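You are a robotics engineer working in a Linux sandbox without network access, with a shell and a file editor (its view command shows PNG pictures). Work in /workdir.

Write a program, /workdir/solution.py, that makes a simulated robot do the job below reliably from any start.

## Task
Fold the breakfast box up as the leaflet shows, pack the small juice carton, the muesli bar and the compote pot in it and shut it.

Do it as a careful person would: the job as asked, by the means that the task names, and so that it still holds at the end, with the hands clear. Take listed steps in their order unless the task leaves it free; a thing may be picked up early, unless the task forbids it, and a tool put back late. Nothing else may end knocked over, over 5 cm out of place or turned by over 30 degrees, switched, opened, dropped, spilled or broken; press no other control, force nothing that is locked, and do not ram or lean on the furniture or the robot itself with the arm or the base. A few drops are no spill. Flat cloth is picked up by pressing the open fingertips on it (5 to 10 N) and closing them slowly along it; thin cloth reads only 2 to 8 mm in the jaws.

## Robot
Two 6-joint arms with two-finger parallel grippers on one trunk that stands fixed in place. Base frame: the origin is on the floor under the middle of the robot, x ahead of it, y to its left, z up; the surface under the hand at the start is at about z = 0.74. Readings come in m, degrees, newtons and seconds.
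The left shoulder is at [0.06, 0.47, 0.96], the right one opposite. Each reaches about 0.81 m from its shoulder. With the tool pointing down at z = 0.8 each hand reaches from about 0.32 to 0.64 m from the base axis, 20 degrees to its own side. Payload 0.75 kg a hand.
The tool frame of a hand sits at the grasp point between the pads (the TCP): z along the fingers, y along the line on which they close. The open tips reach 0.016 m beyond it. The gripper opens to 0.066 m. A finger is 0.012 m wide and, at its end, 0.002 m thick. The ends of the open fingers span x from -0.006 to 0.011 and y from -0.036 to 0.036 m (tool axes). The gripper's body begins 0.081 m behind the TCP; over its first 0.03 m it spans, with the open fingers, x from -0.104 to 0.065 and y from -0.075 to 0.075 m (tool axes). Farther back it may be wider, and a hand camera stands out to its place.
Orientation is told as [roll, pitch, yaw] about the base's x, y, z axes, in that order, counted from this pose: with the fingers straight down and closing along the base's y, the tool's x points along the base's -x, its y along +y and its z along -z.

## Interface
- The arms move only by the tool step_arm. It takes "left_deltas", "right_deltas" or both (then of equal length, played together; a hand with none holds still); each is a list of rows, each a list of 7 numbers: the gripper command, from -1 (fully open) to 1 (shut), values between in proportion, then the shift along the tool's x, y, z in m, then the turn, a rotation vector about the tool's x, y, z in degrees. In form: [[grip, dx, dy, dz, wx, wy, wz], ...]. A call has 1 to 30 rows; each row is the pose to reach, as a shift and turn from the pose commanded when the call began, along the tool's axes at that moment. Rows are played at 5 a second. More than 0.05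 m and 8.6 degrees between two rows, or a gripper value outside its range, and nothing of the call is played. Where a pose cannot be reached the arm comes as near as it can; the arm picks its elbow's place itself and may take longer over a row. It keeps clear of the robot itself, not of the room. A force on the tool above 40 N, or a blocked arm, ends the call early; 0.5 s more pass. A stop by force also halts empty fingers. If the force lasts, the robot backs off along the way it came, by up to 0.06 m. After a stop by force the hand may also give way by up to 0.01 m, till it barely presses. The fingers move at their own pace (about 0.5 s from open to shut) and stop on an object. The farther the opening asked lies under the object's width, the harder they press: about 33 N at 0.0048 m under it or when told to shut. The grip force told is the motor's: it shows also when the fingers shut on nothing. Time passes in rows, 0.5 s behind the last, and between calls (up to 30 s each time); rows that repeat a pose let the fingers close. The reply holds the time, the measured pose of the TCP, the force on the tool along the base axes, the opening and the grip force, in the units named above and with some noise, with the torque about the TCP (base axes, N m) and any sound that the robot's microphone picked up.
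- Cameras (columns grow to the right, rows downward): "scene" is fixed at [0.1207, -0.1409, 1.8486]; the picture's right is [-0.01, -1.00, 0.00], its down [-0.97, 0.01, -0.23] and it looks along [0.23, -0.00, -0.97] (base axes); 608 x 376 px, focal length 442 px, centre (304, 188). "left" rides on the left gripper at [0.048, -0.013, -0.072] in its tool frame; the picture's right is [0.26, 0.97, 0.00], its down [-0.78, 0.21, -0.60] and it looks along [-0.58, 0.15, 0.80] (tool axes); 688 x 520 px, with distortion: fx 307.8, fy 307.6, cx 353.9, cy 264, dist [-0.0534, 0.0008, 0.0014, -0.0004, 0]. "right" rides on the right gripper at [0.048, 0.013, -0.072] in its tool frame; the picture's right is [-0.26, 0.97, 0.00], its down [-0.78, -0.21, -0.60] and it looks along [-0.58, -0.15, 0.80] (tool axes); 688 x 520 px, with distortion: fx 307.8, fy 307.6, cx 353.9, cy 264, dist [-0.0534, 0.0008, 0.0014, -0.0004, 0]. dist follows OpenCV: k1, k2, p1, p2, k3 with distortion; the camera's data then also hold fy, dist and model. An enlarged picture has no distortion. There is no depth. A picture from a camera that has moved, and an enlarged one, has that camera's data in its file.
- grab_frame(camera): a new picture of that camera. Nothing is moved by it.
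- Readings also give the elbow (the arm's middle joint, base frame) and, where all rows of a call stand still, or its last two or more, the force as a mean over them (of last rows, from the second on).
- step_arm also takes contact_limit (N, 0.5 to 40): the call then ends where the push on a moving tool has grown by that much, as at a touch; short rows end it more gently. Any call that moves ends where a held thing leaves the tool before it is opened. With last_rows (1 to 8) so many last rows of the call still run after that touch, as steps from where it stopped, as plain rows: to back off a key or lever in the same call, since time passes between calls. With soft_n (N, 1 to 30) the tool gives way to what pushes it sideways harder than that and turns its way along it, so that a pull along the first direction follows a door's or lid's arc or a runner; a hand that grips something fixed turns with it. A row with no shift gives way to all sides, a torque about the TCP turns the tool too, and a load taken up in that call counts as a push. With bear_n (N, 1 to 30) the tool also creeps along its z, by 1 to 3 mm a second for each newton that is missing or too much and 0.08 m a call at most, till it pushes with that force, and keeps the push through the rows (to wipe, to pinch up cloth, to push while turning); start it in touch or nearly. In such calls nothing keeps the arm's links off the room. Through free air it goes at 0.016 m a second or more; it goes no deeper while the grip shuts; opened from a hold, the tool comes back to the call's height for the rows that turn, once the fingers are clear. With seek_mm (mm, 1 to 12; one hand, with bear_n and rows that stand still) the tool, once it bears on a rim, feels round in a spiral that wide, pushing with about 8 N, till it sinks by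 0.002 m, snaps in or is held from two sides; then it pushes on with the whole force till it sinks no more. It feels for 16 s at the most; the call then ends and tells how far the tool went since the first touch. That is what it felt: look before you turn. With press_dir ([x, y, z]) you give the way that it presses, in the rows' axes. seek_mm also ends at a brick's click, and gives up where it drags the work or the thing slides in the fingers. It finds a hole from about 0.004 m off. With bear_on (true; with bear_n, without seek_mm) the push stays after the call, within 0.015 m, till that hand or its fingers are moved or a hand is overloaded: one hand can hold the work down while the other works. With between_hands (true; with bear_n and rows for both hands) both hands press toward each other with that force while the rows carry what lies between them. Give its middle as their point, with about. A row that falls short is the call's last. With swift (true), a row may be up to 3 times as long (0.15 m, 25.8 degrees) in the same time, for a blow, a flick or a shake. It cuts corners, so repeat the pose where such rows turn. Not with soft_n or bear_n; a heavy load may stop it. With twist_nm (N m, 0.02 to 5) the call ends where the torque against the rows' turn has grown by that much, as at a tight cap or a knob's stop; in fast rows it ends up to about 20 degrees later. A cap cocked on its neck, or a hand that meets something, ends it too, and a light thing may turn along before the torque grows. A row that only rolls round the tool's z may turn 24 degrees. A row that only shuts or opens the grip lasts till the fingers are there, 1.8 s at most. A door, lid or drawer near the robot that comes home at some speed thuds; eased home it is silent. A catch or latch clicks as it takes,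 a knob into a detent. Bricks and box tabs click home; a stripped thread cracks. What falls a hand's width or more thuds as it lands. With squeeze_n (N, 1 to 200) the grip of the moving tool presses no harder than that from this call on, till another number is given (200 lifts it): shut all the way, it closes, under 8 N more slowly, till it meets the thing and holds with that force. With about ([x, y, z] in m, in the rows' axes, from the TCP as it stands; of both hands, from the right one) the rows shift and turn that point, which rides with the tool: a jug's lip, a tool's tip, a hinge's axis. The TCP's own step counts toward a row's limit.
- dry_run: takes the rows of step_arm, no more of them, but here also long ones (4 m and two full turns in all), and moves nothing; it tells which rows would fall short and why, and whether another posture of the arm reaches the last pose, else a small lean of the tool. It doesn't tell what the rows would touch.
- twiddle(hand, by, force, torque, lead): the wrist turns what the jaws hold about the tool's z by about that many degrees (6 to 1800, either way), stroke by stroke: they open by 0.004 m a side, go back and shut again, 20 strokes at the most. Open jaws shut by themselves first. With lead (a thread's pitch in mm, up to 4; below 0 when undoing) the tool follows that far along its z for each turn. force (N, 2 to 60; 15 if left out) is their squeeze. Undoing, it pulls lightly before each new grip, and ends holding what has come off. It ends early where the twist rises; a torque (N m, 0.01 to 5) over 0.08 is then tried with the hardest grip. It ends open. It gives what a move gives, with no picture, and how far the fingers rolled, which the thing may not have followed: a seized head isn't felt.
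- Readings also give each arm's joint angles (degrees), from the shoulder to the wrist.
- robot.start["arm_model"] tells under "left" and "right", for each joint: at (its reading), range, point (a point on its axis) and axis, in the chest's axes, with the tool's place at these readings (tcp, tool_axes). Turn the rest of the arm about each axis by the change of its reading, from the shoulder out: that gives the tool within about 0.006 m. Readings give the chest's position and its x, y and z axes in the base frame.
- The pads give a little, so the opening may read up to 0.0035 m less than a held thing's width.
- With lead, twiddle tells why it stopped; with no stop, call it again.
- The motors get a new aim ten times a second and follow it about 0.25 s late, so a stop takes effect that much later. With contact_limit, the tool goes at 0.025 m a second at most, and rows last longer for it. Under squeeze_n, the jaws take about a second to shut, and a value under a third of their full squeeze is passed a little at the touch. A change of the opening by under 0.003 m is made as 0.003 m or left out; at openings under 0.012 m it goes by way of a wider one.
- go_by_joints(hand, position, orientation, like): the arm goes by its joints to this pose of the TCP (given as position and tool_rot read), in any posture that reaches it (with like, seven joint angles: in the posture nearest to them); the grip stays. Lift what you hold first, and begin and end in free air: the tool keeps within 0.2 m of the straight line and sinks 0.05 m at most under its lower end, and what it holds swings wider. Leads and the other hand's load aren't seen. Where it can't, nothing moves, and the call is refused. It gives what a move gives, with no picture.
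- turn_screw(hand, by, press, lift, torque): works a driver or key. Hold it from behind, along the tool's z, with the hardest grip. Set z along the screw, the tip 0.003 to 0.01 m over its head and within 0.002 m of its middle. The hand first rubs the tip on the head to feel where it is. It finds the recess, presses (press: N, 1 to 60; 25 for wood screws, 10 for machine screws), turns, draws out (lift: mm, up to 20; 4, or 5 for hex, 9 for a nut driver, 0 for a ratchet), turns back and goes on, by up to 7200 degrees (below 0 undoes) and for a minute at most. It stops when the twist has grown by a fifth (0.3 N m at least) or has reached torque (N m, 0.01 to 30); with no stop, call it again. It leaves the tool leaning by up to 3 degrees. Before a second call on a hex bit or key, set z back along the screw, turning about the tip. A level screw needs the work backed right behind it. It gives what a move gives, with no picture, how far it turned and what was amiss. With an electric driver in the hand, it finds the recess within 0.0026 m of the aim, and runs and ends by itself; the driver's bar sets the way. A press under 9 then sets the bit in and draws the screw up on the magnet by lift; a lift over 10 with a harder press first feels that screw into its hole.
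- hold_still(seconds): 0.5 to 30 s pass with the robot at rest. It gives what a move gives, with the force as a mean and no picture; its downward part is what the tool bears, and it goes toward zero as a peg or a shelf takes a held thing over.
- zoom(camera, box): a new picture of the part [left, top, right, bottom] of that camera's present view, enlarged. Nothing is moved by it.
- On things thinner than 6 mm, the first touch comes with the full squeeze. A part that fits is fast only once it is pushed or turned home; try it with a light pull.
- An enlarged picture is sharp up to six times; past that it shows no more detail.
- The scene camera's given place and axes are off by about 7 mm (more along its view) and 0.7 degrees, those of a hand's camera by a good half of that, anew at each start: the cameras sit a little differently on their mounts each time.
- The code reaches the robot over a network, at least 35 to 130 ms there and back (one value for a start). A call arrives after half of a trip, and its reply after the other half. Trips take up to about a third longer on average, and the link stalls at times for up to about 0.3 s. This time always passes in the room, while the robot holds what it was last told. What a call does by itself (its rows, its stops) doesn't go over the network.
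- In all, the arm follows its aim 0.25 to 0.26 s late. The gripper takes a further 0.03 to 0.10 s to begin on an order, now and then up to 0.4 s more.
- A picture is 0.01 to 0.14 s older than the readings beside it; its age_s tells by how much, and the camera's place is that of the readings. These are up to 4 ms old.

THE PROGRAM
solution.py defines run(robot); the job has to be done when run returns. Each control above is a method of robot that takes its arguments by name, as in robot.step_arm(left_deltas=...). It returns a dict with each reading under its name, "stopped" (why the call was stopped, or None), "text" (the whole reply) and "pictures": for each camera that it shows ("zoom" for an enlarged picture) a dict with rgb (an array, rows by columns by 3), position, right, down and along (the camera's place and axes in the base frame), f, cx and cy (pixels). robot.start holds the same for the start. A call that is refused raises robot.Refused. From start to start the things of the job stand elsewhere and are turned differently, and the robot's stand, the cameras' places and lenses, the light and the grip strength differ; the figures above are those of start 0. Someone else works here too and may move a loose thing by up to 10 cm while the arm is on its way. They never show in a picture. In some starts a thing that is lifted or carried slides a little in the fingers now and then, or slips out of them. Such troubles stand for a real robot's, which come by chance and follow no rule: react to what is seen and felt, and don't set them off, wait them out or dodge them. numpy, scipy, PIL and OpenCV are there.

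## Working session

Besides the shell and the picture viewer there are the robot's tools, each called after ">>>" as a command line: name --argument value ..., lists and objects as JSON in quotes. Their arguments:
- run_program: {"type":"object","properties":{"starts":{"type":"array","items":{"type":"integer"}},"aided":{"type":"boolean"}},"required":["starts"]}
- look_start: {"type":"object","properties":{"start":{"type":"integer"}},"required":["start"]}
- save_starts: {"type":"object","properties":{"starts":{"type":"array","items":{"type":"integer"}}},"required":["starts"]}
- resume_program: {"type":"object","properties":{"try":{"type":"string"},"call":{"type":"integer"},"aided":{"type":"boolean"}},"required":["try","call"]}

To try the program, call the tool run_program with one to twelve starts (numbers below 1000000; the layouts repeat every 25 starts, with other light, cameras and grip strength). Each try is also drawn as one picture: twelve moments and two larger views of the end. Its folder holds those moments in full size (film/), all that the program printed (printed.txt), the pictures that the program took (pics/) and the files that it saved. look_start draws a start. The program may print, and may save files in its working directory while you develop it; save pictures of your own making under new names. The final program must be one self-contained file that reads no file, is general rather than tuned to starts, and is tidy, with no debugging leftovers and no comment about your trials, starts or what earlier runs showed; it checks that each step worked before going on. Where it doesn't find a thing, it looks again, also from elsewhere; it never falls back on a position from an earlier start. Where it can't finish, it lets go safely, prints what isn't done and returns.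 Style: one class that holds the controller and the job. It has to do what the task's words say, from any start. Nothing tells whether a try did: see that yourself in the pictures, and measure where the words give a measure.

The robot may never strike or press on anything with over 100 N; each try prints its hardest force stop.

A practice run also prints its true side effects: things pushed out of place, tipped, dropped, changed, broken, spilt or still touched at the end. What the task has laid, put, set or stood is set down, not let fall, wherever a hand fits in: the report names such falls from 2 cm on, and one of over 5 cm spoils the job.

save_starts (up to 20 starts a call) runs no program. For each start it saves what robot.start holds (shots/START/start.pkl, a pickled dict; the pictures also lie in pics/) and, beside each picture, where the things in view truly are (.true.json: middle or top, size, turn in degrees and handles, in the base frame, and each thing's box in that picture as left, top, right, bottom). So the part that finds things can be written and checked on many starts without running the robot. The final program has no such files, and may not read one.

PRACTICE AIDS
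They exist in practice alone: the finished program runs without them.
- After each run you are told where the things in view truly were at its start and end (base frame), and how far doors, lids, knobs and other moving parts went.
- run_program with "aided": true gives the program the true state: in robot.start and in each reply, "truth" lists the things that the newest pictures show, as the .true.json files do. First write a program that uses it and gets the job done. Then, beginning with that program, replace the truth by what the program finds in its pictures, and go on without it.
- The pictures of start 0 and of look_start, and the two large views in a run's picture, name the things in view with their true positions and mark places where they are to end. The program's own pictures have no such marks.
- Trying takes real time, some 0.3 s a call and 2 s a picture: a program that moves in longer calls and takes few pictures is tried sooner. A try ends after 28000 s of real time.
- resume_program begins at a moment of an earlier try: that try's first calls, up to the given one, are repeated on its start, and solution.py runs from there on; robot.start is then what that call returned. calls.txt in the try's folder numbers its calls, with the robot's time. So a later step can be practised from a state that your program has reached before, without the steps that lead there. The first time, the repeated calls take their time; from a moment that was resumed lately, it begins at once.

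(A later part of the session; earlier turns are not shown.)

View /workdir/dev/a.png

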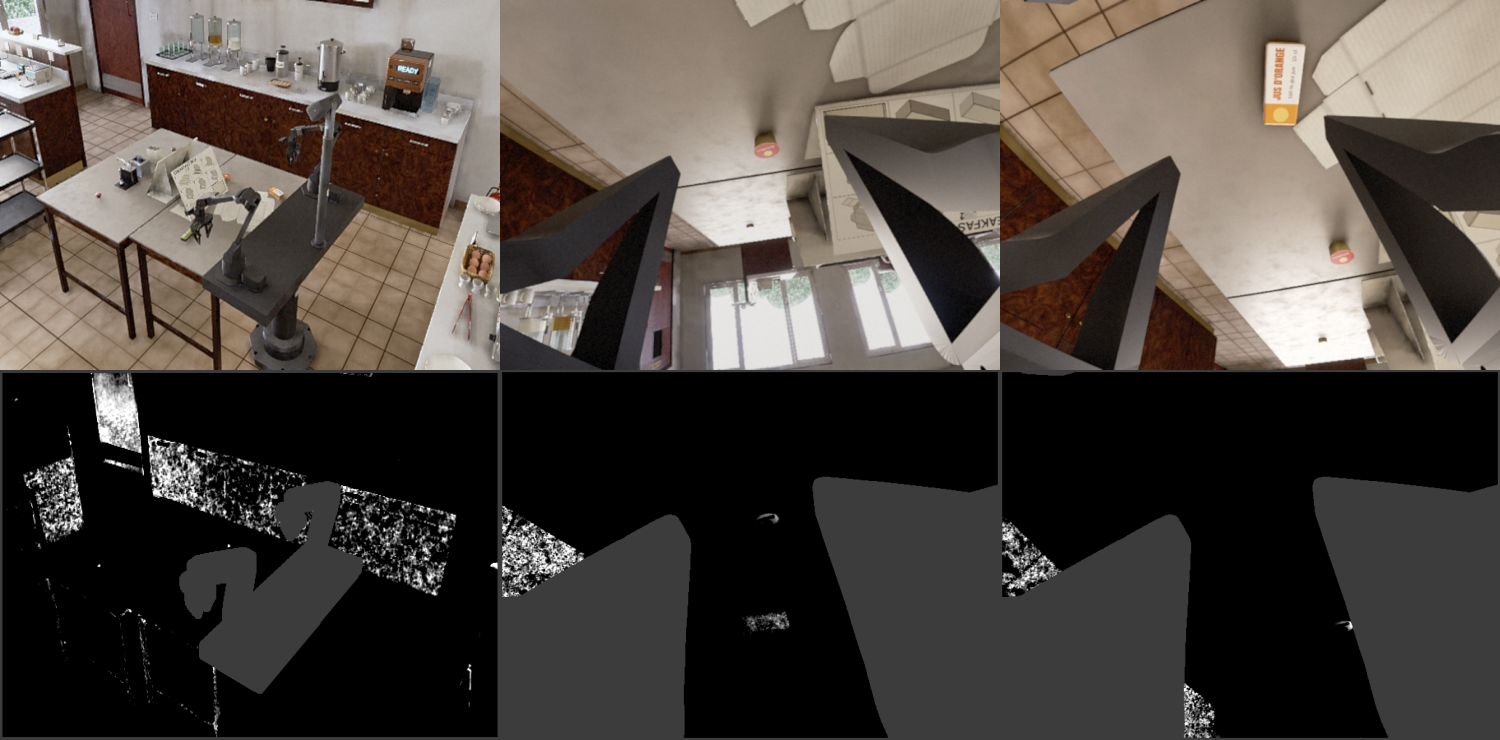

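```bash
cd /workdir; cat src/p3_control.py
```

```text
# ---------------------------------------------------------------------------------------------------- the job

CAMERAS = HANDS + ("scene",)
REST = {hand: np.array([0.27, -0.49 * side, 0.93]) for hand, side in SIDE.items()}
# How far off a camera's data may be: its arm's six joints, its place (mm) and its axes.
USUAL_ERRORS = np.array([[1.2, 0.8, 0.8, 3, 1.5, 3] + [shift] * 3 + [swing] * 3
                         for shift, swing in ((4, 0.35), (4, 0.35), (10, 0.6))])
# Poses over the flat blank: x, distance from its middle to the hand's side, z, roll, pitch, yaw.
SIGHTING_POSES = [(0.38, 0.14, 0.89, 10, 0, 0), (0.36, 0.16, 0.85, 40, -10, -20), (0.33, 0.08, 0.85, 25, -15, 30),
                  (0.36, 0.10, 0.86, 5, 5, 90), (0.40, 0.02, 0.85, 40, -15, 70), (0.42, 0.10, 0.84, 20, 10, 0)]
WORK_ROOM = 0.385  # this far to each side the hands come down to the table as they fold
PARKING = [(x, y) for y in (0.46, 0.42, 0.52, 0.58) for x in (0.33, 0.46, 0.40, 0.52, 0.57)]
GRASP_HEIGHT = {"bar": 4, "juice": 18, "pot": 22}
PACKED = {"bar": (-32, 31, 12, 20), "juice": (-33, -20, 25, -15), "pot": (54, 6, 24, 0)}  # fingertips' X, Y, z, lean
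END = {"back": 1, "front": -1}
LID_BACK = -34
SHUTTING_PLACE = (360, -15, -90)
CORNER_GRIP = 36
# A wall's angle as it is folded by its ear, the ear's angle there, and the slant of the fingers on the ear.
WALL_STROKE = np.array([(0, 42, 8), (15, 40, 16), (30, 35, 25), (45, 28, 33), (60, 22, 40), (80, 14, 43), (110, -3, 43),
                        (148, -24, 43), (156, -33, 43)])


class BreakfastPacker:
    """A waypoint is (place of the fingertips, tool axes, gap in mm); None keeps the value before it."""

    def __init__(self, robot):
        self.robot, self.reply = robot, robot.start
        self.errors = {camera: np.zeros(12) for camera in CAMERAS}
        self.goal, self.command, self.trend, self.trim, self.mount = {}, {}, {}, {}, {}
        self.gap = dict.fromkeys(HANDS, OPEN)
        self.holds = dict.fromkeys(HANDS)
        self.take_over()
        for hand in HANDS:
            view, (tcp, axes) = make_view(robot.start["pictures"][hand]), self.command[hand]
            self.mount[hand] = ((view.place - tcp) @ axes, axes.T @ view.axes)
        self.scene = robot.start["pictures"]["scene"]
        self.box = np.r_[330.0, -30, -90, np.zeros(len(STATE) - 3)]
        self.leaflet = np.zeros((0, 3))
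        self.goods = {}
        self.table_ends = self.grasp = None
        self.clicks = self.tries = 0

    # ------------------------------------------------------------------------------------------------ moving

    def call(self, name, **arguments):
        reply = getattr(self.robot, name)(**arguments)
        if "left_position" in reply:
            self.reply = reply
        self.clicks += reply["text"].count("click")
        return reply

    def joints(self, hand):
        """The joint readings, sharpened by the finer reading of the tool's place."""
        q = np.delete(self.reply[f"{hand}_joint angles"], 2)
        axes = Rotation.from_euler("xyz", self.reply[f"{hand}_tool_rot"], degrees=True).as_matrix() @ DOWNWARD
        finer = joints_for(hand, np.array(self.reply[f"{hand}_position"]), axes, q) if q[2] > 20 else q
        return finer if np.abs(finer - q).max() < 0.5 else q

    def pose(self, hand):
        return tip_pose(hand, self.joints(hand) + self.errors[hand][:6])

    def aim(self, hand):
        return tip_pose(hand, self.goal[hand] + self.errors[hand][:6])

    def width(self, hand):
        return 1000 * self.reply[f"{hand}_width"]

    def check_pinch(self, hand):
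        if not 0.3 < self.width(hand) < 9:
            raise RuntimeError(f"the card is not between the {hand} hand's fingers")

    def take_over(self):
        """Goes on from where the hands are, as the robot does after a stop."""
        for hand in HANDS:
            self.goal[hand] = self.joints(hand)
            self.command[hand] = arm(hand, self.goal[hand])[:2]
            self.trend[hand], self.trim[hand] = np.zeros(6), np.zeros(6)

    def solve(self, hand, tip, axes, gap):
        """The joint readings at which the fingertips truly are at this waypoint."""
        q = joints_for(hand, tip - axes @ TIP, axes) - self.errors[hand][:6]
        if np.any((q < JOINT_RANGE[:, 0]) | (q > JOINT_RANGE[:, 1])):
            raise RuntimeError(f"a pose is beyond the {hand} arm's joints")
        if headroom(tip, axes, gap) < 0:
            raise RuntimeError(f"the {hand} hand would meet the table or the robot")
        return q

    def reaches(self, hand, *waypoints, easily=True):
        """Whether the arm gets to these waypoints; easily, with room to spare in its joints."""
        try:
            postures = [self.solve(hand, *waypoint) for waypoint in waypoints]
        except RuntimeError:
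            return False
        return not easily or all(q[4] > LEAST_BEND and max(abs(q[3]), abs(q[5])) < 165
                                 and np.linalg.norm((arm(hand, q)[3] - shoulder(hand))[:2]) > LEAST_REACH for q in postures)

    def within_reach(self, hand, tip, axes, easily=True):
        """The first place from this one toward the hand's rest that it reaches with these axes."""
        places = (tip + share * (REST[hand] - tip) for share in np.arange(0, 1, 0.02))
        return next((place for place in places if self.reaches(hand, (place, axes, self.gap[hand]), easily=easily)), tip)

    def route(self, hand, *waypoints, step=30):
        """Rows about step mm apart on straight lines through the waypoints."""
        rows, start = [], (*self.aim(hand), self.gap[hand])
        for waypoint in waypoints:
            end = [old if new is None else new for old, new in zip(start, waypoint)]
            shift, swing = end[0] - start[0], turn_of(start[1].T @ end[1])
            count = int(max(np.linalg.norm(shift) * 1000 / step, np.linalg.norm(swing) / min(step / 2, 7))) + 1
            rows += [(start[0] + shift * k / count, start[1] @ turn(swing * k / count), end[2])
                     for k in range(1, count + 1)]
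            start = end
        return rows

    def orders(self, hand, rows, push, pressing):
        """The commands that make up for sag and friction along these rows and add a push (N)."""
        q, trend = self.goal[hand], self.trend[hand]
        if np.abs(self.joints(hand) - q).max() < 1.5 and not self.trim[hand].any():
            q = self.joints(hand)
        orders = [(*self.command[hand], self.gap[hand])]
        for k, row in enumerate(rows):
            before, q = q, self.solve(hand, *row)
            force = push * min((k + 1) / 3, 1) if pressing else push
            motion, levers = q - before, jacobian(hand, q)
            if pressing and np.any(push):
                trend, motion = 0, np.degrees(np.linalg.solve(levers, np.r_[0.005 * unit(push), 0, 0, 0]))
            trend = np.clip(np.where(motion * trend < 0, 0, trend) + motion / (JOINT_LAG / 2 + 0.05), -1, 1)
            ahead = JOINT_LAG * trend - sag(hand, q) + np.degrees(force @ levers[:3] / JOINT_STIFFNESS)
            orders.append((*arm(hand, q + ahead + self.trim[hand])[:2], row[2]))
        return orders, q, trend

    def play(self, routes, pushes=None, pressing=False, **options):
        """Plays the rows of one hand or both. A stop raises an error."""
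        length = max(map(len, routes.values()))
        plans = {hand: self.orders(hand, rows + rows[-1:] * (length - len(rows)), (pushes or {}).get(hand, 0 * UP),
                                   pressing) for hand, rows in routes.items()}
        steps = {hand: [(a, b[0] - a[0], turn_of(a[1].T @ b[1]), b[2]) for a, b in zip(plan[0], plan[0][1:])]
                 for hand, plan in plans.items()}
        parts = np.max([[int(max(np.linalg.norm(shift) / 0.048, np.linalg.norm(swing) / 8.4)) + 1
                         for _, shift, swing, _ in own] for own in steps.values()], axis=0)
        orders = {hand: [(a[0] + shift * k / count, a[1] @ turn(swing * k / count), gap)
                         for (a, shift, swing, gap), count in zip(own, parts) for k in range(1, count + 1)]
                  for hand, own in steps.items()}
        for first in range(0, parts.sum(), 30):
            deltas = {}
            for hand, own in orders.items():
                tcp, axes = self.command[hand]
                deltas[f"{hand}_deltas"] = [np.r_[1 - 2 * gap / OPEN, (place - tcp) @ axes, turn_of(axes.T @ to)].tolist()
                                            for place, to, gap in own[first:first + 30]]
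            text = self.drive("step_arm", **deltas, **options)
            for hand, own in orders.items():
                *self.command[hand], self.gap[hand] = own[first:first + 30][-1]
                if f"{hand} hand out of reach" in text:
                    self.command[hand] = arm(hand, self.joints(hand) - sag(hand, self.joints(hand)))[:2]
                    self.anchor(hand)
        for hand, plan in plans.items():
            _, self.goal[hand], self.trend[hand] = plan

    def drive(self, name, **arguments):
        reply = self.call(name, **arguments)
        if reply["stopped"]:
            self.take_over()
            raise RuntimeError(reply["stopped"])
        return reply["text"]

    def move(self, hand, *waypoints, step=30, push=0 * UP, **options):
        self.play({hand: self.route(hand, *waypoints, step=step)}, {hand: push}, **options)

    def shift(self, hand, by, **options):
        """Moves the hand from where it truly is by this much (mm), as far as it reaches."""
        tip = self.within_reach(hand, self.pose(hand)[0] + by / 1000, self.aim(hand)[1], easily=False)
        self.move(hand, (tip, None, None), **options)

    def press(self, hand, tip, force, step=3, **options):
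        rows = self.route(hand, (tip, None, None), step=step)
        self.play({hand: rows + rows[-1:] * (3 - len(rows))}, {hand: -force * UP}, pressing=True, **options)

    def settle(self, hand):
        """In free air, works off what the hand is left away from its aim."""
        for _ in range(3):
            if np.linalg.norm(self.pose(hand)[0] - self.aim(hand)[0]) < 0.002:
                return
            left_over = self.goal[hand] - self.joints(hand)
            self.trim[hand] += 0.8 * left_over
            reversing = (left_over * self.trend[hand] < 0) & (np.abs(left_over) > 0.15)
            self.trend[hand] = np.where(reversing, np.sign(left_over) / 2, self.trend[hand])
            self.move(hand, (None, None, None))

    def grip(self, hand, gap, squeeze=200):
        self.gap[hand] = gap
        self.drive("step_arm", squeeze_n=squeeze, **{f"{hand}_deltas": [[1 - 2 * gap / OPEN] + [0.0] * 6] * 3})

    def wait(self, seconds):
        self.call("hold_still", seconds=seconds)

    def obstacles(self, hand):
        """Points on the box, the goods, the leaflet and the other hand."""
        tip, axes = self.aim(OTHER[hand])
        points = [box_points(self.box), hand_points(self.gap[OTHER[hand]]) @ axes.T + tip]
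        return np.vstack(points + [article_points(*article) for article in self.goods.items()] + [self.leaflet])

    def detour(self, hand, tip, axes, gap):
        """Rows that lead to a waypoint by the joints, as far around the obstacles as is needed."""
        gap = self.gap[hand] if gap is None else gap
        start, end = self.goal[hand], self.solve(hand, tip, axes, gap)
        home = joints_for(hand, np.array([0.33, -0.38 * SIDE[hand], 0.85]), DOWNWARD)
        obstacles, widest = self.obstacles(hand), max(gap, self.gap[hand])
        enough = min(20, clearance(*self.aim(hand), widest, obstacles) - 2, clearance(tip, axes, widest, obstacles) - 2)
        share = np.linspace(0, 1, 201)[:, None]
        bulge, choices = np.clip(4 * np.minimum(share, 1 - share), 0, 1), []
        for homeward, upward in ((0, 0), (0, 6), (0.3, 0), (0.3, 8), (0.7, 0), (0, 16), (1, 0), (1, 14)):
            path = start + (end - start) * np.clip(1.6 * share - 0.3, 0, 1)
            path[:, :3] += bulge * (homeward * (home - path)[:, :3] - [0, upward, 0])
            spent = np.cumsum(np.r_[0, np.abs(np.diff(path, axis=0) / [4, 4, 5, 7, 7, 8]).max(1) + 1e-9])
            picks = np.minimum(np.searchsorted(spent, np.linspace(0, spent[-1], int(spent[-1]) + 2)[1:]), 200)
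            rows = [(*tip_pose(hand, q + self.errors[hand][:6]), gap) for q in path[picks]]
            choices.append((min(clearance(*row[:2], widest, obstacles) for row in rows), rows))
            if choices[-1][0] >= enough:
                break
        self.trim[hand] = np.zeros(6)
        return max(choices, key=lambda choice: choice[0])[1]

    def travel(self, hand, tip, axes, gap=None):
        self.play({hand: self.detour(hand, tip, axes, gap)})

    def go_to_look(self, hand, tip, axes):
        """Takes the open hand as near to this pose as it reaches, and lets it come to rest."""
        self.travel(hand, self.within_reach(hand, tip, axes), axes, OPEN)
        self.wait(0.5)

    def rest(self, *hands, outward=0.0):
        self.play({hand: self.detour(hand, REST[hand] - [0, outward * SIDE[hand], 0], DOWNWARD, OPEN) for hand in hands})

    def anchor(self, hand):
        """Orders the present command as an absolute pose, so that the steps after it count from a known one."""
        tcp, axes = self.command[hand]
        angles = Rotation.from_matrix(axes @ DOWNWARD).as_euler("xyz", degrees=True)
        self.drive("go_by_joints", hand=hand, position=tcp.tolist(), orientation=angles.tolist(),
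                   like=list(self.reply[f"{hand}_joint angles"]))

    def let_go(self, hand, gap=40, back=55):
        self.shift(hand, 0 * UP)
        self.grip(hand, gap)
        self.holds[hand] = None
        self.shift(hand, -back * self.aim(hand)[1][:, 2])

    def withdraw(self):
        """After trouble: sets down what is carried, lets go, and draws both hands back as far as they can."""
        for hand in sorted(HANDS, key=lambda hand: self.holds[hand] is not None):
            for _ in range(3):
                with suppress(RuntimeError, self.robot.Refused):
                    if self.holds[hand] in GOODS and self.carries(hand):
                        self.shift(hand, 1000 * max(TABLE + 0.1 - self.pose(hand)[0][2], 0) * UP, step=15)
                        self.park(hand)
                    elif self.pose(hand)[0][2] < 0.95:
                        self.let_go(hand, min(self.width(hand) + 16, OPEN), 70)
                        self.shift(hand, 25 * UP)
                    self.holds[hand] = None
                    self.anchor(hand)
                    break

    # ------------------------------------------------------------------------------------------------ the box frame

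    def angle(self, crease):
        return self.box[STATE.index(crease)]

    def vector(self, hand, x, y, z):
        return about(2, self.box[2]) @ [SIDE[hand] * x, y, z]

    def spot(self, hand, x, y, z):
        return (np.r_[self.box[:2], 1000 * TABLE] + self.vector(hand, x, y, z)) / 1000

    def tool(self, hand, azimuth, pitch, roll=0, lean=0):
        """Axes of a tool that comes from its side (azimuth above 0: from the front), camera up, leant toward -Y."""
        side = SIDE[hand]
        return (about(2, self.box[2]) @ about(0, lean) @ about(2, 90 - side * (90 + azimuth)) @ about(1, -90 - pitch)
                @ about(2, side * roll))

    def at(self, hand, x, y, z, axes=None, gap=None):
        return self.spot(hand, x, y, z), axes, gap

    def on_panel(self, hand, name, angles, x, y, above=0):
        """A point of the blank and its panel's axes, with the creases from the floor to that panel at these angles."""
        state, crease = self.box.copy(), name
        for angle in angles[::-1]:
            state[STATE.index(crease)], crease = angle, PANELS[crease][0]
        axes, origin = (part[0, NAMES.index(name)] for part in panel_frames(state))
        return (origin + axes @ [SIDE[hand] * x, y, above]) / 1000, axes

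    # ------------------------------------------------------------------------------------------------ seeing

    def camera_pose(self, view, errors):
        """Where a picture was truly taken from, given its camera's errors."""
        place, axes = view.mount
        place, axes = place + errors[6:9] / 1000, turn(errors[9:]) @ axes
        if view.camera == "scene":
            return place, axes
        tcp, tool = arm(view.camera, view.joints + errors[:6])[:2]
        return tcp + tool @ place, tool @ axes

    def view_of(self, camera, picture):
        view = make_view(picture)
        view.camera, view.mount = camera, self.mount.get(camera, (view.place, view.axes))
        view.joints = self.joints(camera) if camera in HANDS else None
        view.place, view.axes = self.camera_pose(view, self.errors[camera])
        return view

    def look(self, camera, points=None):
        """A new picture with the robot blanked out; given points, enlarged to them."""
        if points is None:
            view = self.view_of(camera, self.call("grab_frame", camera=camera)["pictures"][camera])
        else:
            frame = frame_around(self.view_of(camera, self.scene), points)
            view = self.view_of(camera, self.call("zoom", camera=camera, box=frame)["pictures"]["zoom"])
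        hide(view, [PLATE], 2)
        for hand in HANDS:
            tip, axes = self.pose(hand)
            pieces = hand_pieces(self.width(hand)) @ axes.T + tip
            if hand == camera:
                hide(view, pieces[:FINGER_PIECES], 10)
            else:
                hide(view, [*pieces, *arm_pieces(hand, self.joints(hand) + self.errors[hand][:6])], 2)
        return view

    def survey(self):
        """Pictures of the whole table: from the scene camera, then from the hands."""
        self.rest(*HANDS)
        yield self.look("scene")
        for hand in HANDS[::-1]:
            for x, y, yaw, tilt in ((0.42, 0.36, 10, 28), (0.30, 0.42, 0, 0), (0.40, 0.52, -10, 25), (0.36, 0.2, 20, 10)):
                axes = about(2, SIDE[hand] * yaw) @ about(1, -tilt) @ DOWNWARD
                self.go_to_look(hand, np.array([x, -SIDE[hand] * y, 1.0]), axes)
                yield self.look(hand)
            self.rest(hand)

    def find_blank(self):
        for view in self.survey():
            state = search_box([view], self.box, carried_by("floor"), 220, 65)
            fit = refine_box([view], state, np.r_[30, 30, 10, np.full(len(STATE) - 3, 0.01)])
            if fit.share > 0.33:
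                self.box = fit.state
                return
        raise RuntimeError("the flat box is not in sight")

    def sight(self, camera):
        """A picture of the flat blank and the blank's pose in it, in a list that is empty if the fit is poor."""
        view = self.look(camera, box_points(self.box) if camera == "scene" else None)
        axes, origin = view.axes.T @ about(2, self.box[2]), (self.spot("right", 0, 0, 0) - view.place) @ view.axes
        fits = [sight_blank(view, axes, origin, (70, 40, 24, 12, 6, 3, 3)[first:]) for first in (3, 1, 0)]
        good = [(view, fit) for fit in fits if fit and fit.hits > 60 and fit.share > 0.6]
        return sorted(good, key=lambda sighting: -sighting[1].hits)[:1]

    def fit_errors(self, sightings):
        """Finds the errors of joints and cameras, and the blank's place, that explain these sightings."""
        floor = np.diag(np.repeat([0.0004, 0.0015], 3) ** 2)
        weights = [np.linalg.cholesky(np.linalg.inv(np.linalg.inv(fit.information) + floor)).T for _, fit in sightings]

        def misfit(values):
            errors = dict(zip(CAMERAS, values[3:].reshape(3, 12)))
            parts = [(values[:3] - self.box[:3]) / [40, 40, 5], values[3:] / USUAL_ERRORS.ravel()]
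            for (view, fit), weight in zip(sightings, weights):
                place, axes = self.camera_pose(view, errors[view.camera])
                swing = axes.T @ about(2, values[2]) @ fit.axes.T
                shift = swing @ (fit.middle - fit.origin) + (np.r_[values[:2] / 1000, TABLE] - place) @ axes - fit.middle
                parts.append(weight @ np.r_[shift, np.radians(turn_of(swing))])
            return np.concatenate(parts)

        values = least_squares(misfit, np.concatenate([self.box[:3], *self.errors.values()]), loss="soft_l1", f_scale=2,
                               ftol=1e-4).x
        self.box[:3], self.errors = values[:3], dict(zip(CAMERAS, values[3:].reshape(3, 12)))

    def calibrate(self):
        """Measures the arms' and cameras' errors against the flat blank, which must lie still meanwhile."""
        self.errors = {camera: np.zeros(12) for camera in CAMERAS}
        self.rest(*HANDS)
        for hand in HANDS:
            self.anchor(hand)
        self.find_blank()
        before = self.sight("scene")
        sightings = before.copy()
        for hand, side in SIDE.items():
            for x, y, z, roll, pitch, yaw in SIGHTING_POSES:
                tip = np.array([x, self.box[1] / 1000 - side * y, z + 0.015 * self.tries])
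                axes = about(0, side * roll) @ about(1, pitch) @ about(2, side * yaw) @ DOWNWARD
                self.go_to_look(hand, tip, axes)
                sightings += self.sight(hand)
                self.fit_errors(sightings)
            self.stand_by(hand)
            sightings += self.sight(hand)
            self.fit_errors(sightings)
            self.rest(hand)
        moved = any(np.linalg.norm(a.origin - b.origin) > 0.008 for (_, a), (_, b) in zip(before, self.sight("scene")))
        return not moved and all(sum(view.camera == hand for view, _ in sightings) >= 4 for hand in HANDS)

    def find_table(self):
        views = []
        for outward in (0.11 - 0.03 * self.tries, 0):
            self.rest(*HANDS, outward=outward)
            views += map(self.look, HANDS)
        self.table_ends = find_table_ends(views + [self.look("scene")])
        return bool(self.table_ends)

    def look_around(self):
        """Looks for the leaflet and for the goods whose places are not known."""
        for view in self.survey():
            for name in GOODS.keys() - self.goods.keys():
                article = find_article(view, name, (0.2, -0.66), (0.82, 0.6), 3)
                if article.score > 0.45:
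                    self.goods[name] = article
            if not len(self.leaflet) and (place := find_leaflet(view)) is not None:
                self.leaflet = leaflet_points(place)
            if len(self.leaflet) and len(self.goods) == len(GOODS):
                break
        return len(self.goods) == len(GOODS)

    def stand_by(self, *hands, high=False):
        """Takes the hands to the box's sides, from where their cameras see it."""
        middle = np.r_[np.clip(self.box[:2] / 1000, (0.33, -0.15), (0.42, 0.15)), TABLE + (0.2 if high else 0.135)]
        self.play({hand: self.detour(hand, middle - [0, 0.25 * SIDE[hand], 0],
                                     about(2, -90 - self.box[2]) @ self.tool(hand, 0, 20 if high else 30), None)
                   for hand in hands})

    def observe(self, creases=(), shift=12):
        """Measures the box anew. Creases maps those that have been worked on to the range that each may lie in."""
        creases = dict(creases)
        for name, limits in creases.items():
            self.box[STATE.index(name)] = np.mean(limits)
        for effort in range(4):
            free = [hand for hand in HANDS if not self.holds[hand]]
            if effort > 1 and free:
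                self.stand_by(*free, high=effort > 2)
            if effort != 1:
                views = [self.look("scene", box_points(self.box) if effort < 3 else None), *map(self.look, HANDS)]
            fit = track_box(views, self.box, creases, 120 if effort else shift)
            if fit.share > 0.33 - 0.015 * effort and max(fit.unsure[[0, 1, 2, *map(STATE.index, creases)]]) < 4 + effort:
                self.box = fit.state
                return
        raise RuntimeError("the box does not look as it should")
```

```bash
cd /workdir; cat src/p4_job.py | sed -n 1,330p
```

```text
    # ------------------------------------------------------------------------------------------------ the goods

    def carries(self, hand):
        if self.reply[f"{hand}_grasp_force"] <= 3:
            self.wait(1)
        return self.width(hand) > 12 and self.reply[f"{hand}_grasp_force"] > 3

    def grasp_for(self, hand, name, article):
        """The most upright grasp across an article's width that is within reach and clear of other things."""
        radial, width = angle_of(*(article.place - shoulder(hand)[:2])), GOODS[name][1]
        yaws = ([(radial + swing, 0) for swing in range(-150, 151, 15)] if name == "pot" else
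                [(article.yaw + flip + skew, skew) for flip in (0, 180) for skew in (0, -10, 10, -20, 20)])
        options = sorted((abs(tilt) + 3 * abs(lean) + 2 * abs(skew) + abs(wrap(yaw - radial)) / 12, yaw, tilt, lean)
                         for (yaw, skew), tilt, lean in product(yaws, range(-50, 51, 10), (0, -8, 8, -16, 16)))
        obstacles, grasps = self.obstacles(hand), []
        obstacles = obstacles[obstacles[:, 2] > TABLE + 0.005]
        for _, yaw, tilt, lean in options:
            axes = about(2, yaw) @ about(0, lean) @ about(1, tilt) @ DOWNWARD
            height = max(GRASP_HEIGHT[name], 4 + np.abs(axes[2, :2]) @ [6, OPEN / 2])
            tip = np.r_[article.place + 0.01 * axes[:2, 2], TABLE + height / 1000]
            farther = tip + 0.008 * about(2, radial)[:, 0]
            if self.reaches(hand, (farther, axes, OPEN), (farther + 0.05 * UP, axes, OPEN), (tip, axes, OPEN)):
                narrow = min(width + 9, OPEN)
                rooms = [clearance(tip, axes, gap, obstacles) for gap in (width, narrow, OPEN)]
                if min(rooms) > 3:
                    return tip, axes, OPEN
                grasps += [(min(rooms), tip, axes, OPEN), (min(rooms[:2]) - 2, tip, axes, narrow)]
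                if len(grasps) > 300:
                    break
        if not grasps:
            raise RuntimeError(f"the {name} is out of reach")
        return max(grasps, key=lambda grasp: min(grasp[0], 2))[1:]

    def pick_up(self, name):
        """Takes an article with the hand on its side, lifts it over the other goods and tells which hand that is."""
        if name not in self.goods and not self.look_around():
            raise RuntimeError(f"the {name} is not in sight")
        hand = "left" if self.goods[name].place[1] > 0.02 else "right"
        article = self.goods.pop(name)
        tip, axes, gap = self.grasp_for(hand, name, article)
        for above in (130, 30, 30, 30):
            self.goods[name] = article
            back = (above + GOODS[name][2] - GRASP_HEIGHT[name]) / 1000
            self.go_to_look(hand, tip + back * axes[:, 2] / axes[2, 2], axes)
            del self.goods[name]
            seen = find_article(self.look(hand), name, article.place - 0.12, article.place + 0.12, 1.5)
            moved = np.linalg.norm(seen.place - article.place)
            if seen.score > 0.35:
                article = seen
                tip, axes, gap = self.grasp_for(hand, name, article)
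            elif seen.score < 0.12 or moved > 0.02:
                raise RuntimeError(f"the {name} is not where it was seen")
            if above < 100 and moved < 0.008:
                break
        self.travel(hand, tip + (back - 0.015) * axes[:, 2] / axes[2, 2], axes, gap)
        self.settle(hand)
        self.move(hand, (tip, axes, gap), step=12)
        self.settle(hand)
        self.grip(hand, 0, squeeze=10)
        self.wait(1)
        self.holds[hand], self.grasp = name, (self.pose(hand)[0], axes)
        for height in (0, 10, 46):
            self.move(hand, (tip + height / 1000 * UP, None, None), step=15)
            if not self.carries(hand):
                raise RuntimeError(f"the {name} is not in the hand")
        return hand

    def room_around(self, place, name):
        """How much room (m) the box, the other goods and the table's end leave around this place."""
        points = [box_points(self.box)] + [article_points(other, self.goods[other]) for other in self.goods.keys() - {name}]
        end = np.interp(place[0], *self.table_ends["left" if place[1] > 0 else "right"].T[:2])
        return min(np.linalg.norm(np.vstack(points)[:, :2] - place, axis=1).min(), 2 * (abs(end) - abs(place[1])))

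    def park(self, hand):
        """Sets the carried article down beside the work place or, if no such place is in reach, where it was taken."""
        name, (tip, axes), level = self.holds[hand], self.aim(hand), self.grasp[0][2]
        places = sorted(np.multiply(PARKING, [1, -SIDE[hand]]), key=lambda place: -min(self.room_around(place, name), 0.07))
        heading = angle_of(axes[1, 1], -axes[0, 1])
        swings = sorted((wrap(-heading), wrap(180 - heading)), key=abs) + [0, 45, -45, 90, -90]
        for place, swing in product([place for place in places if self.room_around(place, name) > 0.04], swings):
            turned, drawn_in = about(2, swing) @ axes, np.minimum(tip, [max(place[0], 0.5), 1, 2])
            rows = self.route(hand, (drawn_in, about(2, swing / 2) @ axes, None), (np.r_[place, tip[2]], turned, None))
            if self.reaches(hand, (np.r_[place, level], turned, OPEN), *rows):
                break
        else:
            place, rows = self.grasp[0][:2], self.detour(hand, self.grasp[0] + 0.05 * UP, self.grasp[1], None)
        self.trim[hand] = np.zeros(6)
        self.play({hand: rows})
        self.move(hand, (np.r_[place, level + 0.01], None, None), step=15)
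        self.settle(hand)
        self.move(hand, (np.r_[place, level + 0.002], None, None), step=5)
        self.let_go(hand, OPEN, 80)
        self.goods[name] = SimpleNamespace(place=place, yaw=angle_of(*self.aim(hand)[1][:2, 1]) + 90)

    def in_the_way(self, name):
        """Whether an article lies where the box and the hands will need room, or too far off to be taken upright."""
        article = self.goods[name]
        return (np.abs(article_points(name, article)[:, 1]).min() < WORK_ROOM or self.room_around(article.place, name) < 0.06
                or min(np.linalg.norm(article.place - shoulder(hand)[:2]) for hand in HANDS) > 0.55)

    def clear_goods(self):
        self.observe()
        if len(self.goods) < len(GOODS) and not self.look_around():
            return False
        for name in sorted(GOODS, key=lambda name: -abs(self.goods[name].place[1])):
            if self.in_the_way(name):
                self.park(self.pick_up(name))
        return self.tries > 1 or not any(map(self.in_the_way, GOODS))

    def offset_in_hand(self, hand):
        """How far (m) along the tool's x the carried article's middle lies."""
        name, view, (tip, tool), (taken, axes) = self.holds[hand], self.look(hand), self.pose(hand), self.grasp
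        if not self.carries(hand):
            raise RuntimeError(f"the {name} has left the hand")
        view.place, view.axes = taken[2] * UP + axes @ tool.T @ (view.place - tip), axes @ tool.T @ view.axes
        article = find_article(view, name, (-0.03, -0.03), (0.03, 0.03), 1.5)
        offset = article.place @ axes[:2, 0]
        return offset if article.score > (0.35 if abs(offset) > 0.006 else 0.7) else 0

    def pack(self, name):
        """Sets an article down in its place in the box, allowing for where it sits in the fingers."""
        x, y, z, lean = PACKED[name]
        hand = self.pick_up(name)
        self.observe()
        place, axes = self.spot("right", x, y, 0)[:2], self.tool(hand, 0, 90, lean=lean)
        axes = axes @ about(1, angle_of(-self.grasp[1][2, 2], self.grasp[1][2, 0]))
        self.move(hand, (np.r_[self.grasp[0][:2], TABLE + (z + 75) / 1000], None, None))
        self.travel(hand, self.spot(hand, 250, -30, z + 80), axes)
        self.move(hand, self.at("right", x, -30, z + 80), self.at("right", x, 0.7 * y, z + 70))
        x -= 1000 * self.offset_in_hand(hand) * axes[:, 0] @ self.vector("right", 1, 0, 0)
        self.move(hand, self.at("right", x, 0.8 * y, z + 55), self.at("right", x, y, z + 10), step=15)
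        self.move(hand, self.at("right", x, y, z), step=5)
        self.grip(hand, min(GOODS[name][1] + 7, OPEN), squeeze=10)
        self.holds[hand] = None
        self.move(hand, self.at("right", x, 0.8 * y, z + 70), step=15)
        self.move(hand, self.at("right", x, -30, z + 90))
        article = find_article(self.look(hand), name, place - 0.06, place + 0.06, 1.5)
        self.move(hand, self.at(hand, 230, -30, z + 90))
        self.stand_by(hand)
        if article.score < 0.3:
            return False
        self.goods[name] = article
        askew = name != "pot" and abs(sin(article.yaw - self.box[2])) > 0.14
        return np.abs(article.place - place).max() < 0.01 + 0.001 * self.tries and not askew

    # ------------------------------------------------------------------------------------------------ folding

    def depth(self):
        """How far ahead (mm) the table is free."""
        return 1000 * min((x for x, y, _ in self.leaflet if abs(y) < 0.12), default=0.55)

    def work_place(self):
        """Where the box is folded; once its walls stand, nearer, so that the lid can lean back."""
        if self.angle("right outer") > 80:
            return np.array([np.clip(self.depth() - 215, 325, 358), -20, -90])
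        return np.array([np.clip(self.depth() - 190, 355, 390), 0, -90])

    def drag_rows(self, hand, target, points):
        """Rows for a closed fingertip that rides on one of these points of the flat blank to the target, or None."""
        places = np.linspace(self.box[:3], target, int(np.abs((target - self.box[:3]) / [10, 10, 3]).max()) + 2)
        goods = np.vstack([article_points(*article) for article in self.goods.items()])
        for (x, y), azimuth, pitch in product(points, (20, 0, -20, 35, -45), (60, 50, 40, 75)):
            axes = about(2, -90 - self.box[2]) @ self.tool(hand, azimuth, pitch)
            point = [SIDE[hand] * x, y, 2.5 + 5.7 * cos(pitch)]
            rows = [((np.r_[place[:2], 1000 * TABLE] + about(2, place[2]) @ point) / 1000, axes, 0) for place in places]
            if (self.reaches(hand, *rows, (rows[0][0] - [0.008, 0, 0], axes, 0), (rows[-1][0] - [0.012, 0, 0], axes, 0))
                    and min(distance_to(*row, goods) for row in rows) > 12):
                return rows
        return None

    def align_blank(self):
        """Slides the flat blank square before the robot, under one fingertip of each hand."""
        low, high = np.array([257, -35, -96]), np.array([np.clip(self.depth() - 288, 272, 350), 15, -84])
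        low[0] = max(low[0], high[0] - 60)
        target, leeway = (low + high) / 2, (high - low) / 2
        self.observe()
        if np.all(np.abs(self.box[:3] - target) < leeway):
            return True
        beyond = target + np.clip(target - self.box[:3], [-4, -4, -1], [4, 4, 1])
        routes = {hand: self.drag_rows(hand, beyond, ((135, 30), (128, 88), (200, 10), (120, 180))) for hand in HANDS}
        if not all(routes.values()):
            hand = "left" if self.box[1] > 0 else "right"
            routes = {hand: self.drag_rows(hand, np.r_[330, 0, self.box[2]], ((0, 70),))}
            if not routes[hand]:
                raise RuntimeError("the flat box is out of reach")
        for hand, rows in routes.items():
            self.pin(hand, *rows[0][:2], 6)
        pushes = {hand: 2 * unit(rows[-1][0] - rows[0][0]) - 8 * UP for hand, rows in routes.items()}
        self.play(routes, pushes)
        for lift in (0, 0.04):
            self.play({hand: self.route(hand, (self.pose(hand)[0] + lift * UP, None, None), step=15) for hand in routes})
        self.box[:3], self.holds = target if len(routes) > 1 else (330, 0, self.box[2]), dict.fromkeys(HANDS)
        self.stand_by(*HANDS)
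        self.observe(shift=30)
        return np.all(np.abs(self.box[:3] - target) < leeway)

    def pin(self, hand, tip, axes, force):
        """Holds the box down under the closed fingertips."""
        self.travel(hand, tip + 0.04 * UP, axes, 0)
        self.move(hand, (tip + 0.006 * UP, None, None), step=15)
        self.settle(hand)
        self.press(hand, tip, force)
        self.holds[hand] = "box"

    def pry_ear(self, end):
        """Bends a flat ear up: one finger stands on its crease, the other closes against its edge, the hand tilts."""
        hand, outward = "right", self.vector("right", 1, 0, 0)
        hinge, middle = np.cross(outward, UP), self.spot(hand, 129.3, end * 82, 2.5)
        axes = turn(-(2, 1.3, 2.7)[self.tries % 3] * hinge) @ self.tool(hand, 0, 90, -90)
        self.travel(hand, middle + 0.03 * UP, axes, OPEN)
        self.move(hand, (middle + 0.005 * UP, None, None), step=12)
        self.settle(hand)
        self.press(hand, middle, 11)
        self.grip(hand, 50)
        tip, tool = self.pose(hand)
        pivot = tip - tool[:, 1] * np.sign(tool[:, 1] @ outward) * (self.width(hand) / 2 + 1) / 1000
        rows = [(pivot + turn(tilt * hinge) @ (tip - pivot), turn(tilt * hinge) @ axes, 50) for tilt in range(4, 41, 4)]
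        self.play({hand: rows[:1] + [row for row in rows[1:] if self.reaches(hand, row)]}, {hand: -11 * UP})
        self.move(hand, (None, None, OPEN), (None, None, None))
        self.shift(hand, 4 * outward + 35 * UP)
        self.stand_by(hand)

    def by_ear(self, wall, angle, ear=None, height=93):
        """The right hand's waypoint when it pinches this wall's ear and the wall is at this angle."""
        end, name = END[wall], f"right {wall} ear"
        bend, slant = (np.interp(angle, WALL_STROKE[:, 0], WALL_STROKE[:, k]) for k in (1, 2))
        fingers, across = -np.array([cos(slant), end * sin(slant), 0]), np.array([-sin(slant), end * cos(slant), 0])
        panel = self.on_panel("right", name, (angle, bend), 0, 0)[1]
        tip = self.on_panel("right", name, (angle, bend if ear is None else ear), 132, end * height)[0]
        return tip, panel @ np.c_[across, np.cross(fingers, across), fingers], None

    def take_ear(self, wall):
        """The left hand holds the floor down, the right one pinches the wall's ear."""
        end, angle = END[wall], self.angle(wall)
        if angle < 12:
            tip, axes, _ = self.by_ear(wall, 0)
            way = np.array([*(self.spot("right", x, end * 90, 5) for x in (168, 148)), tip - 0.014 * axes[:, 2], tip])
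            way += self.vector("right", -0.008, 0, 0.009)
        else:
            tip, axes, _ = self.by_ear(wall, angle, self.angle(f"right {wall} ear"))
            way = [tip - 0.045 * axes[:, 2], tip]
        self.travel("right", way[0] + 0.025 * UP, axes, 24)
        self.move("right", (way[0], None, None), step=12)
        self.settle("right")
        if angle < 70:
            upright = self.tool("left", 0, 60) if wall == "back" else self.tool("left", 10, 62, 90)
            self.pin("left", self.spot("left", 0, 5 * end, 2.5 + np.abs(upright[2, :2]) @ [5.7, 2]), upright, 12)
        self.move("right", *[(point, None, None) for point in way[1:]], step=10)
        self.grip("right", 0, squeeze=10)
        self.holds["right"] = "ear"

    def fold_wall(self, wall):
        """Folds a long wall by its ear far past upright, so that it springs back to upright."""
        end, ear = END[wall], f"right {wall} ear"
        self.stand_by(*HANDS)
        if self.tries:
            self.observe({wall: (0, 110), ear: (-30, 60)})
        if self.angle(wall) < 12 and self.angle(ear) < 9:
            self.pry_ear(end)
            self.observe({ear: (-2, 40)})
            if self.angle(ear) < 9:
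                return False
        self.take_ear(wall)
        self.move("right", *[self.by_ear(wall, a) for a in (15, 30, 45, 60) if a > self.angle(wall)],
                  self.by_ear(wall, 80), step=10)
        self.grip("right", 0)
        self.check_pinch("right")
        if self.holds["left"]:
            self.shift("left", 10 * UP)
            self.move("left", self.at("left", 40, -5, 70), self.at("left", 120, -15, 95))
            self.holds["left"] = None
        self.box[:3], self.box[STATE.index(wall)] = self.work_place(), 80
        self.move("right", self.by_ear(wall, 80), step=15)
        self.stand_by("left")
        self.move("right", *[self.by_ear(wall, a) for a in (95, 110, 125, 138, 148)], step=10)
        folded, pressed = self.by_ear(wall, 148), self.by_ear(wall, 156)
        way_back = [self.by_ear(wall, *stage) for stage in ((135, -17, 93), (120, -12, 91), (105, -10, 89), (91, -10, 87))]
        self.check_pinch("right")
        self.box[[STATE.index(ear), STATE.index(f"left {wall} ear")]] = -24, -6
        self.observe({wall: (130, 156)}, shift=30)
        axes = self.tool("left", -25 * end, 55 if wall == "back" else 68)

        def on_wall(angle, away):
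            point, panel = self.on_panel("left", wall, (angle,), 80, end * 101, -away)
            return point - panel[:, 2] * (np.abs(panel[:, 2] @ axes[:, :2]) @ [0.0057, 0.002]), axes, 0

        self.travel("left", on_wall(145, 20)[0] + self.vector("left", 0.06, 0, 0.02), axes, 0)
        self.move("left", on_wall(145, 20))
        self.move("left", on_wall(145, 1), step=10)
        self.play({"left": self.route("left", *[on_wall(154, 1)] * 7, step=4), "right": self.route("right", pressed, step=10)},
                  {"left": -17 * UP}, pressing=True)
        self.play({"left": self.route("left", on_wall(146, 1), on_wall(146, 20), step=10),
                   "right": self.route("right", folded, step=10)})
        self.move("left", self.at("left", 200, -10, 70))
        self.move("right", *way_back, step=10)
        self.let_go("right", 24)
        self.box[STATE.index(wall)] = 90
        self.stand_by(*HANDS)
        self.observe({wall: (40, 120), ear: (-35, 45)}, shift=20)
        return self.angle(wall) > 76

    def hold_front(self, hand):
        """Pinches the front wall from above and sets the box square on the work place."""
        if self.holds[hand] == "front":
            return
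        if self.holds[OTHER[hand]]:
            self.let_go(OTHER[hand])
            self.stand_by(OTHER[hand])
            self.observe({"front": (60, 110)})
        y, axes = -58.5 - 42 * cos(self.angle("front")), self.tool(hand, 0, 62)
        self.travel(hand, *self.at(hand, 60, y, 80, axes, 40))
        self.move(hand, self.at(hand, 40, y, 33), step=15)
        self.move(hand, self.at(hand, 40, -58.5, 33))
        self.grip(hand, 0)
        self.check_pinch(hand)
        self.holds[hand] = "front"
        self.box[:3] = self.work_place()
        self.move(hand, self.at(hand, 40, -58.5, 33, self.tool(hand, 0, 62)), step=8)
        self.press(hand, self.spot(hand, 40, -58.5, 32.5), 5)
        self.observe({"front": (75, 105)}, shift=20)

    def fold_ear(self, hand, wall):
        """Sweeps an ear inward with the closed fingers, far enough that it springs back to a right angle."""
        ear, end = f"{hand} {wall} ear", END[wall]
        if self.tries:
            self.observe({wall: (45, 110), ear: (-30, 120)})
        self.hold_front(OTHER[hand])
        loose = wall == "back" and self.angle(f"{OTHER[hand]} outer") < 60
        first, leaning = self.angle(ear) - 22, self.angle(wall)
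```

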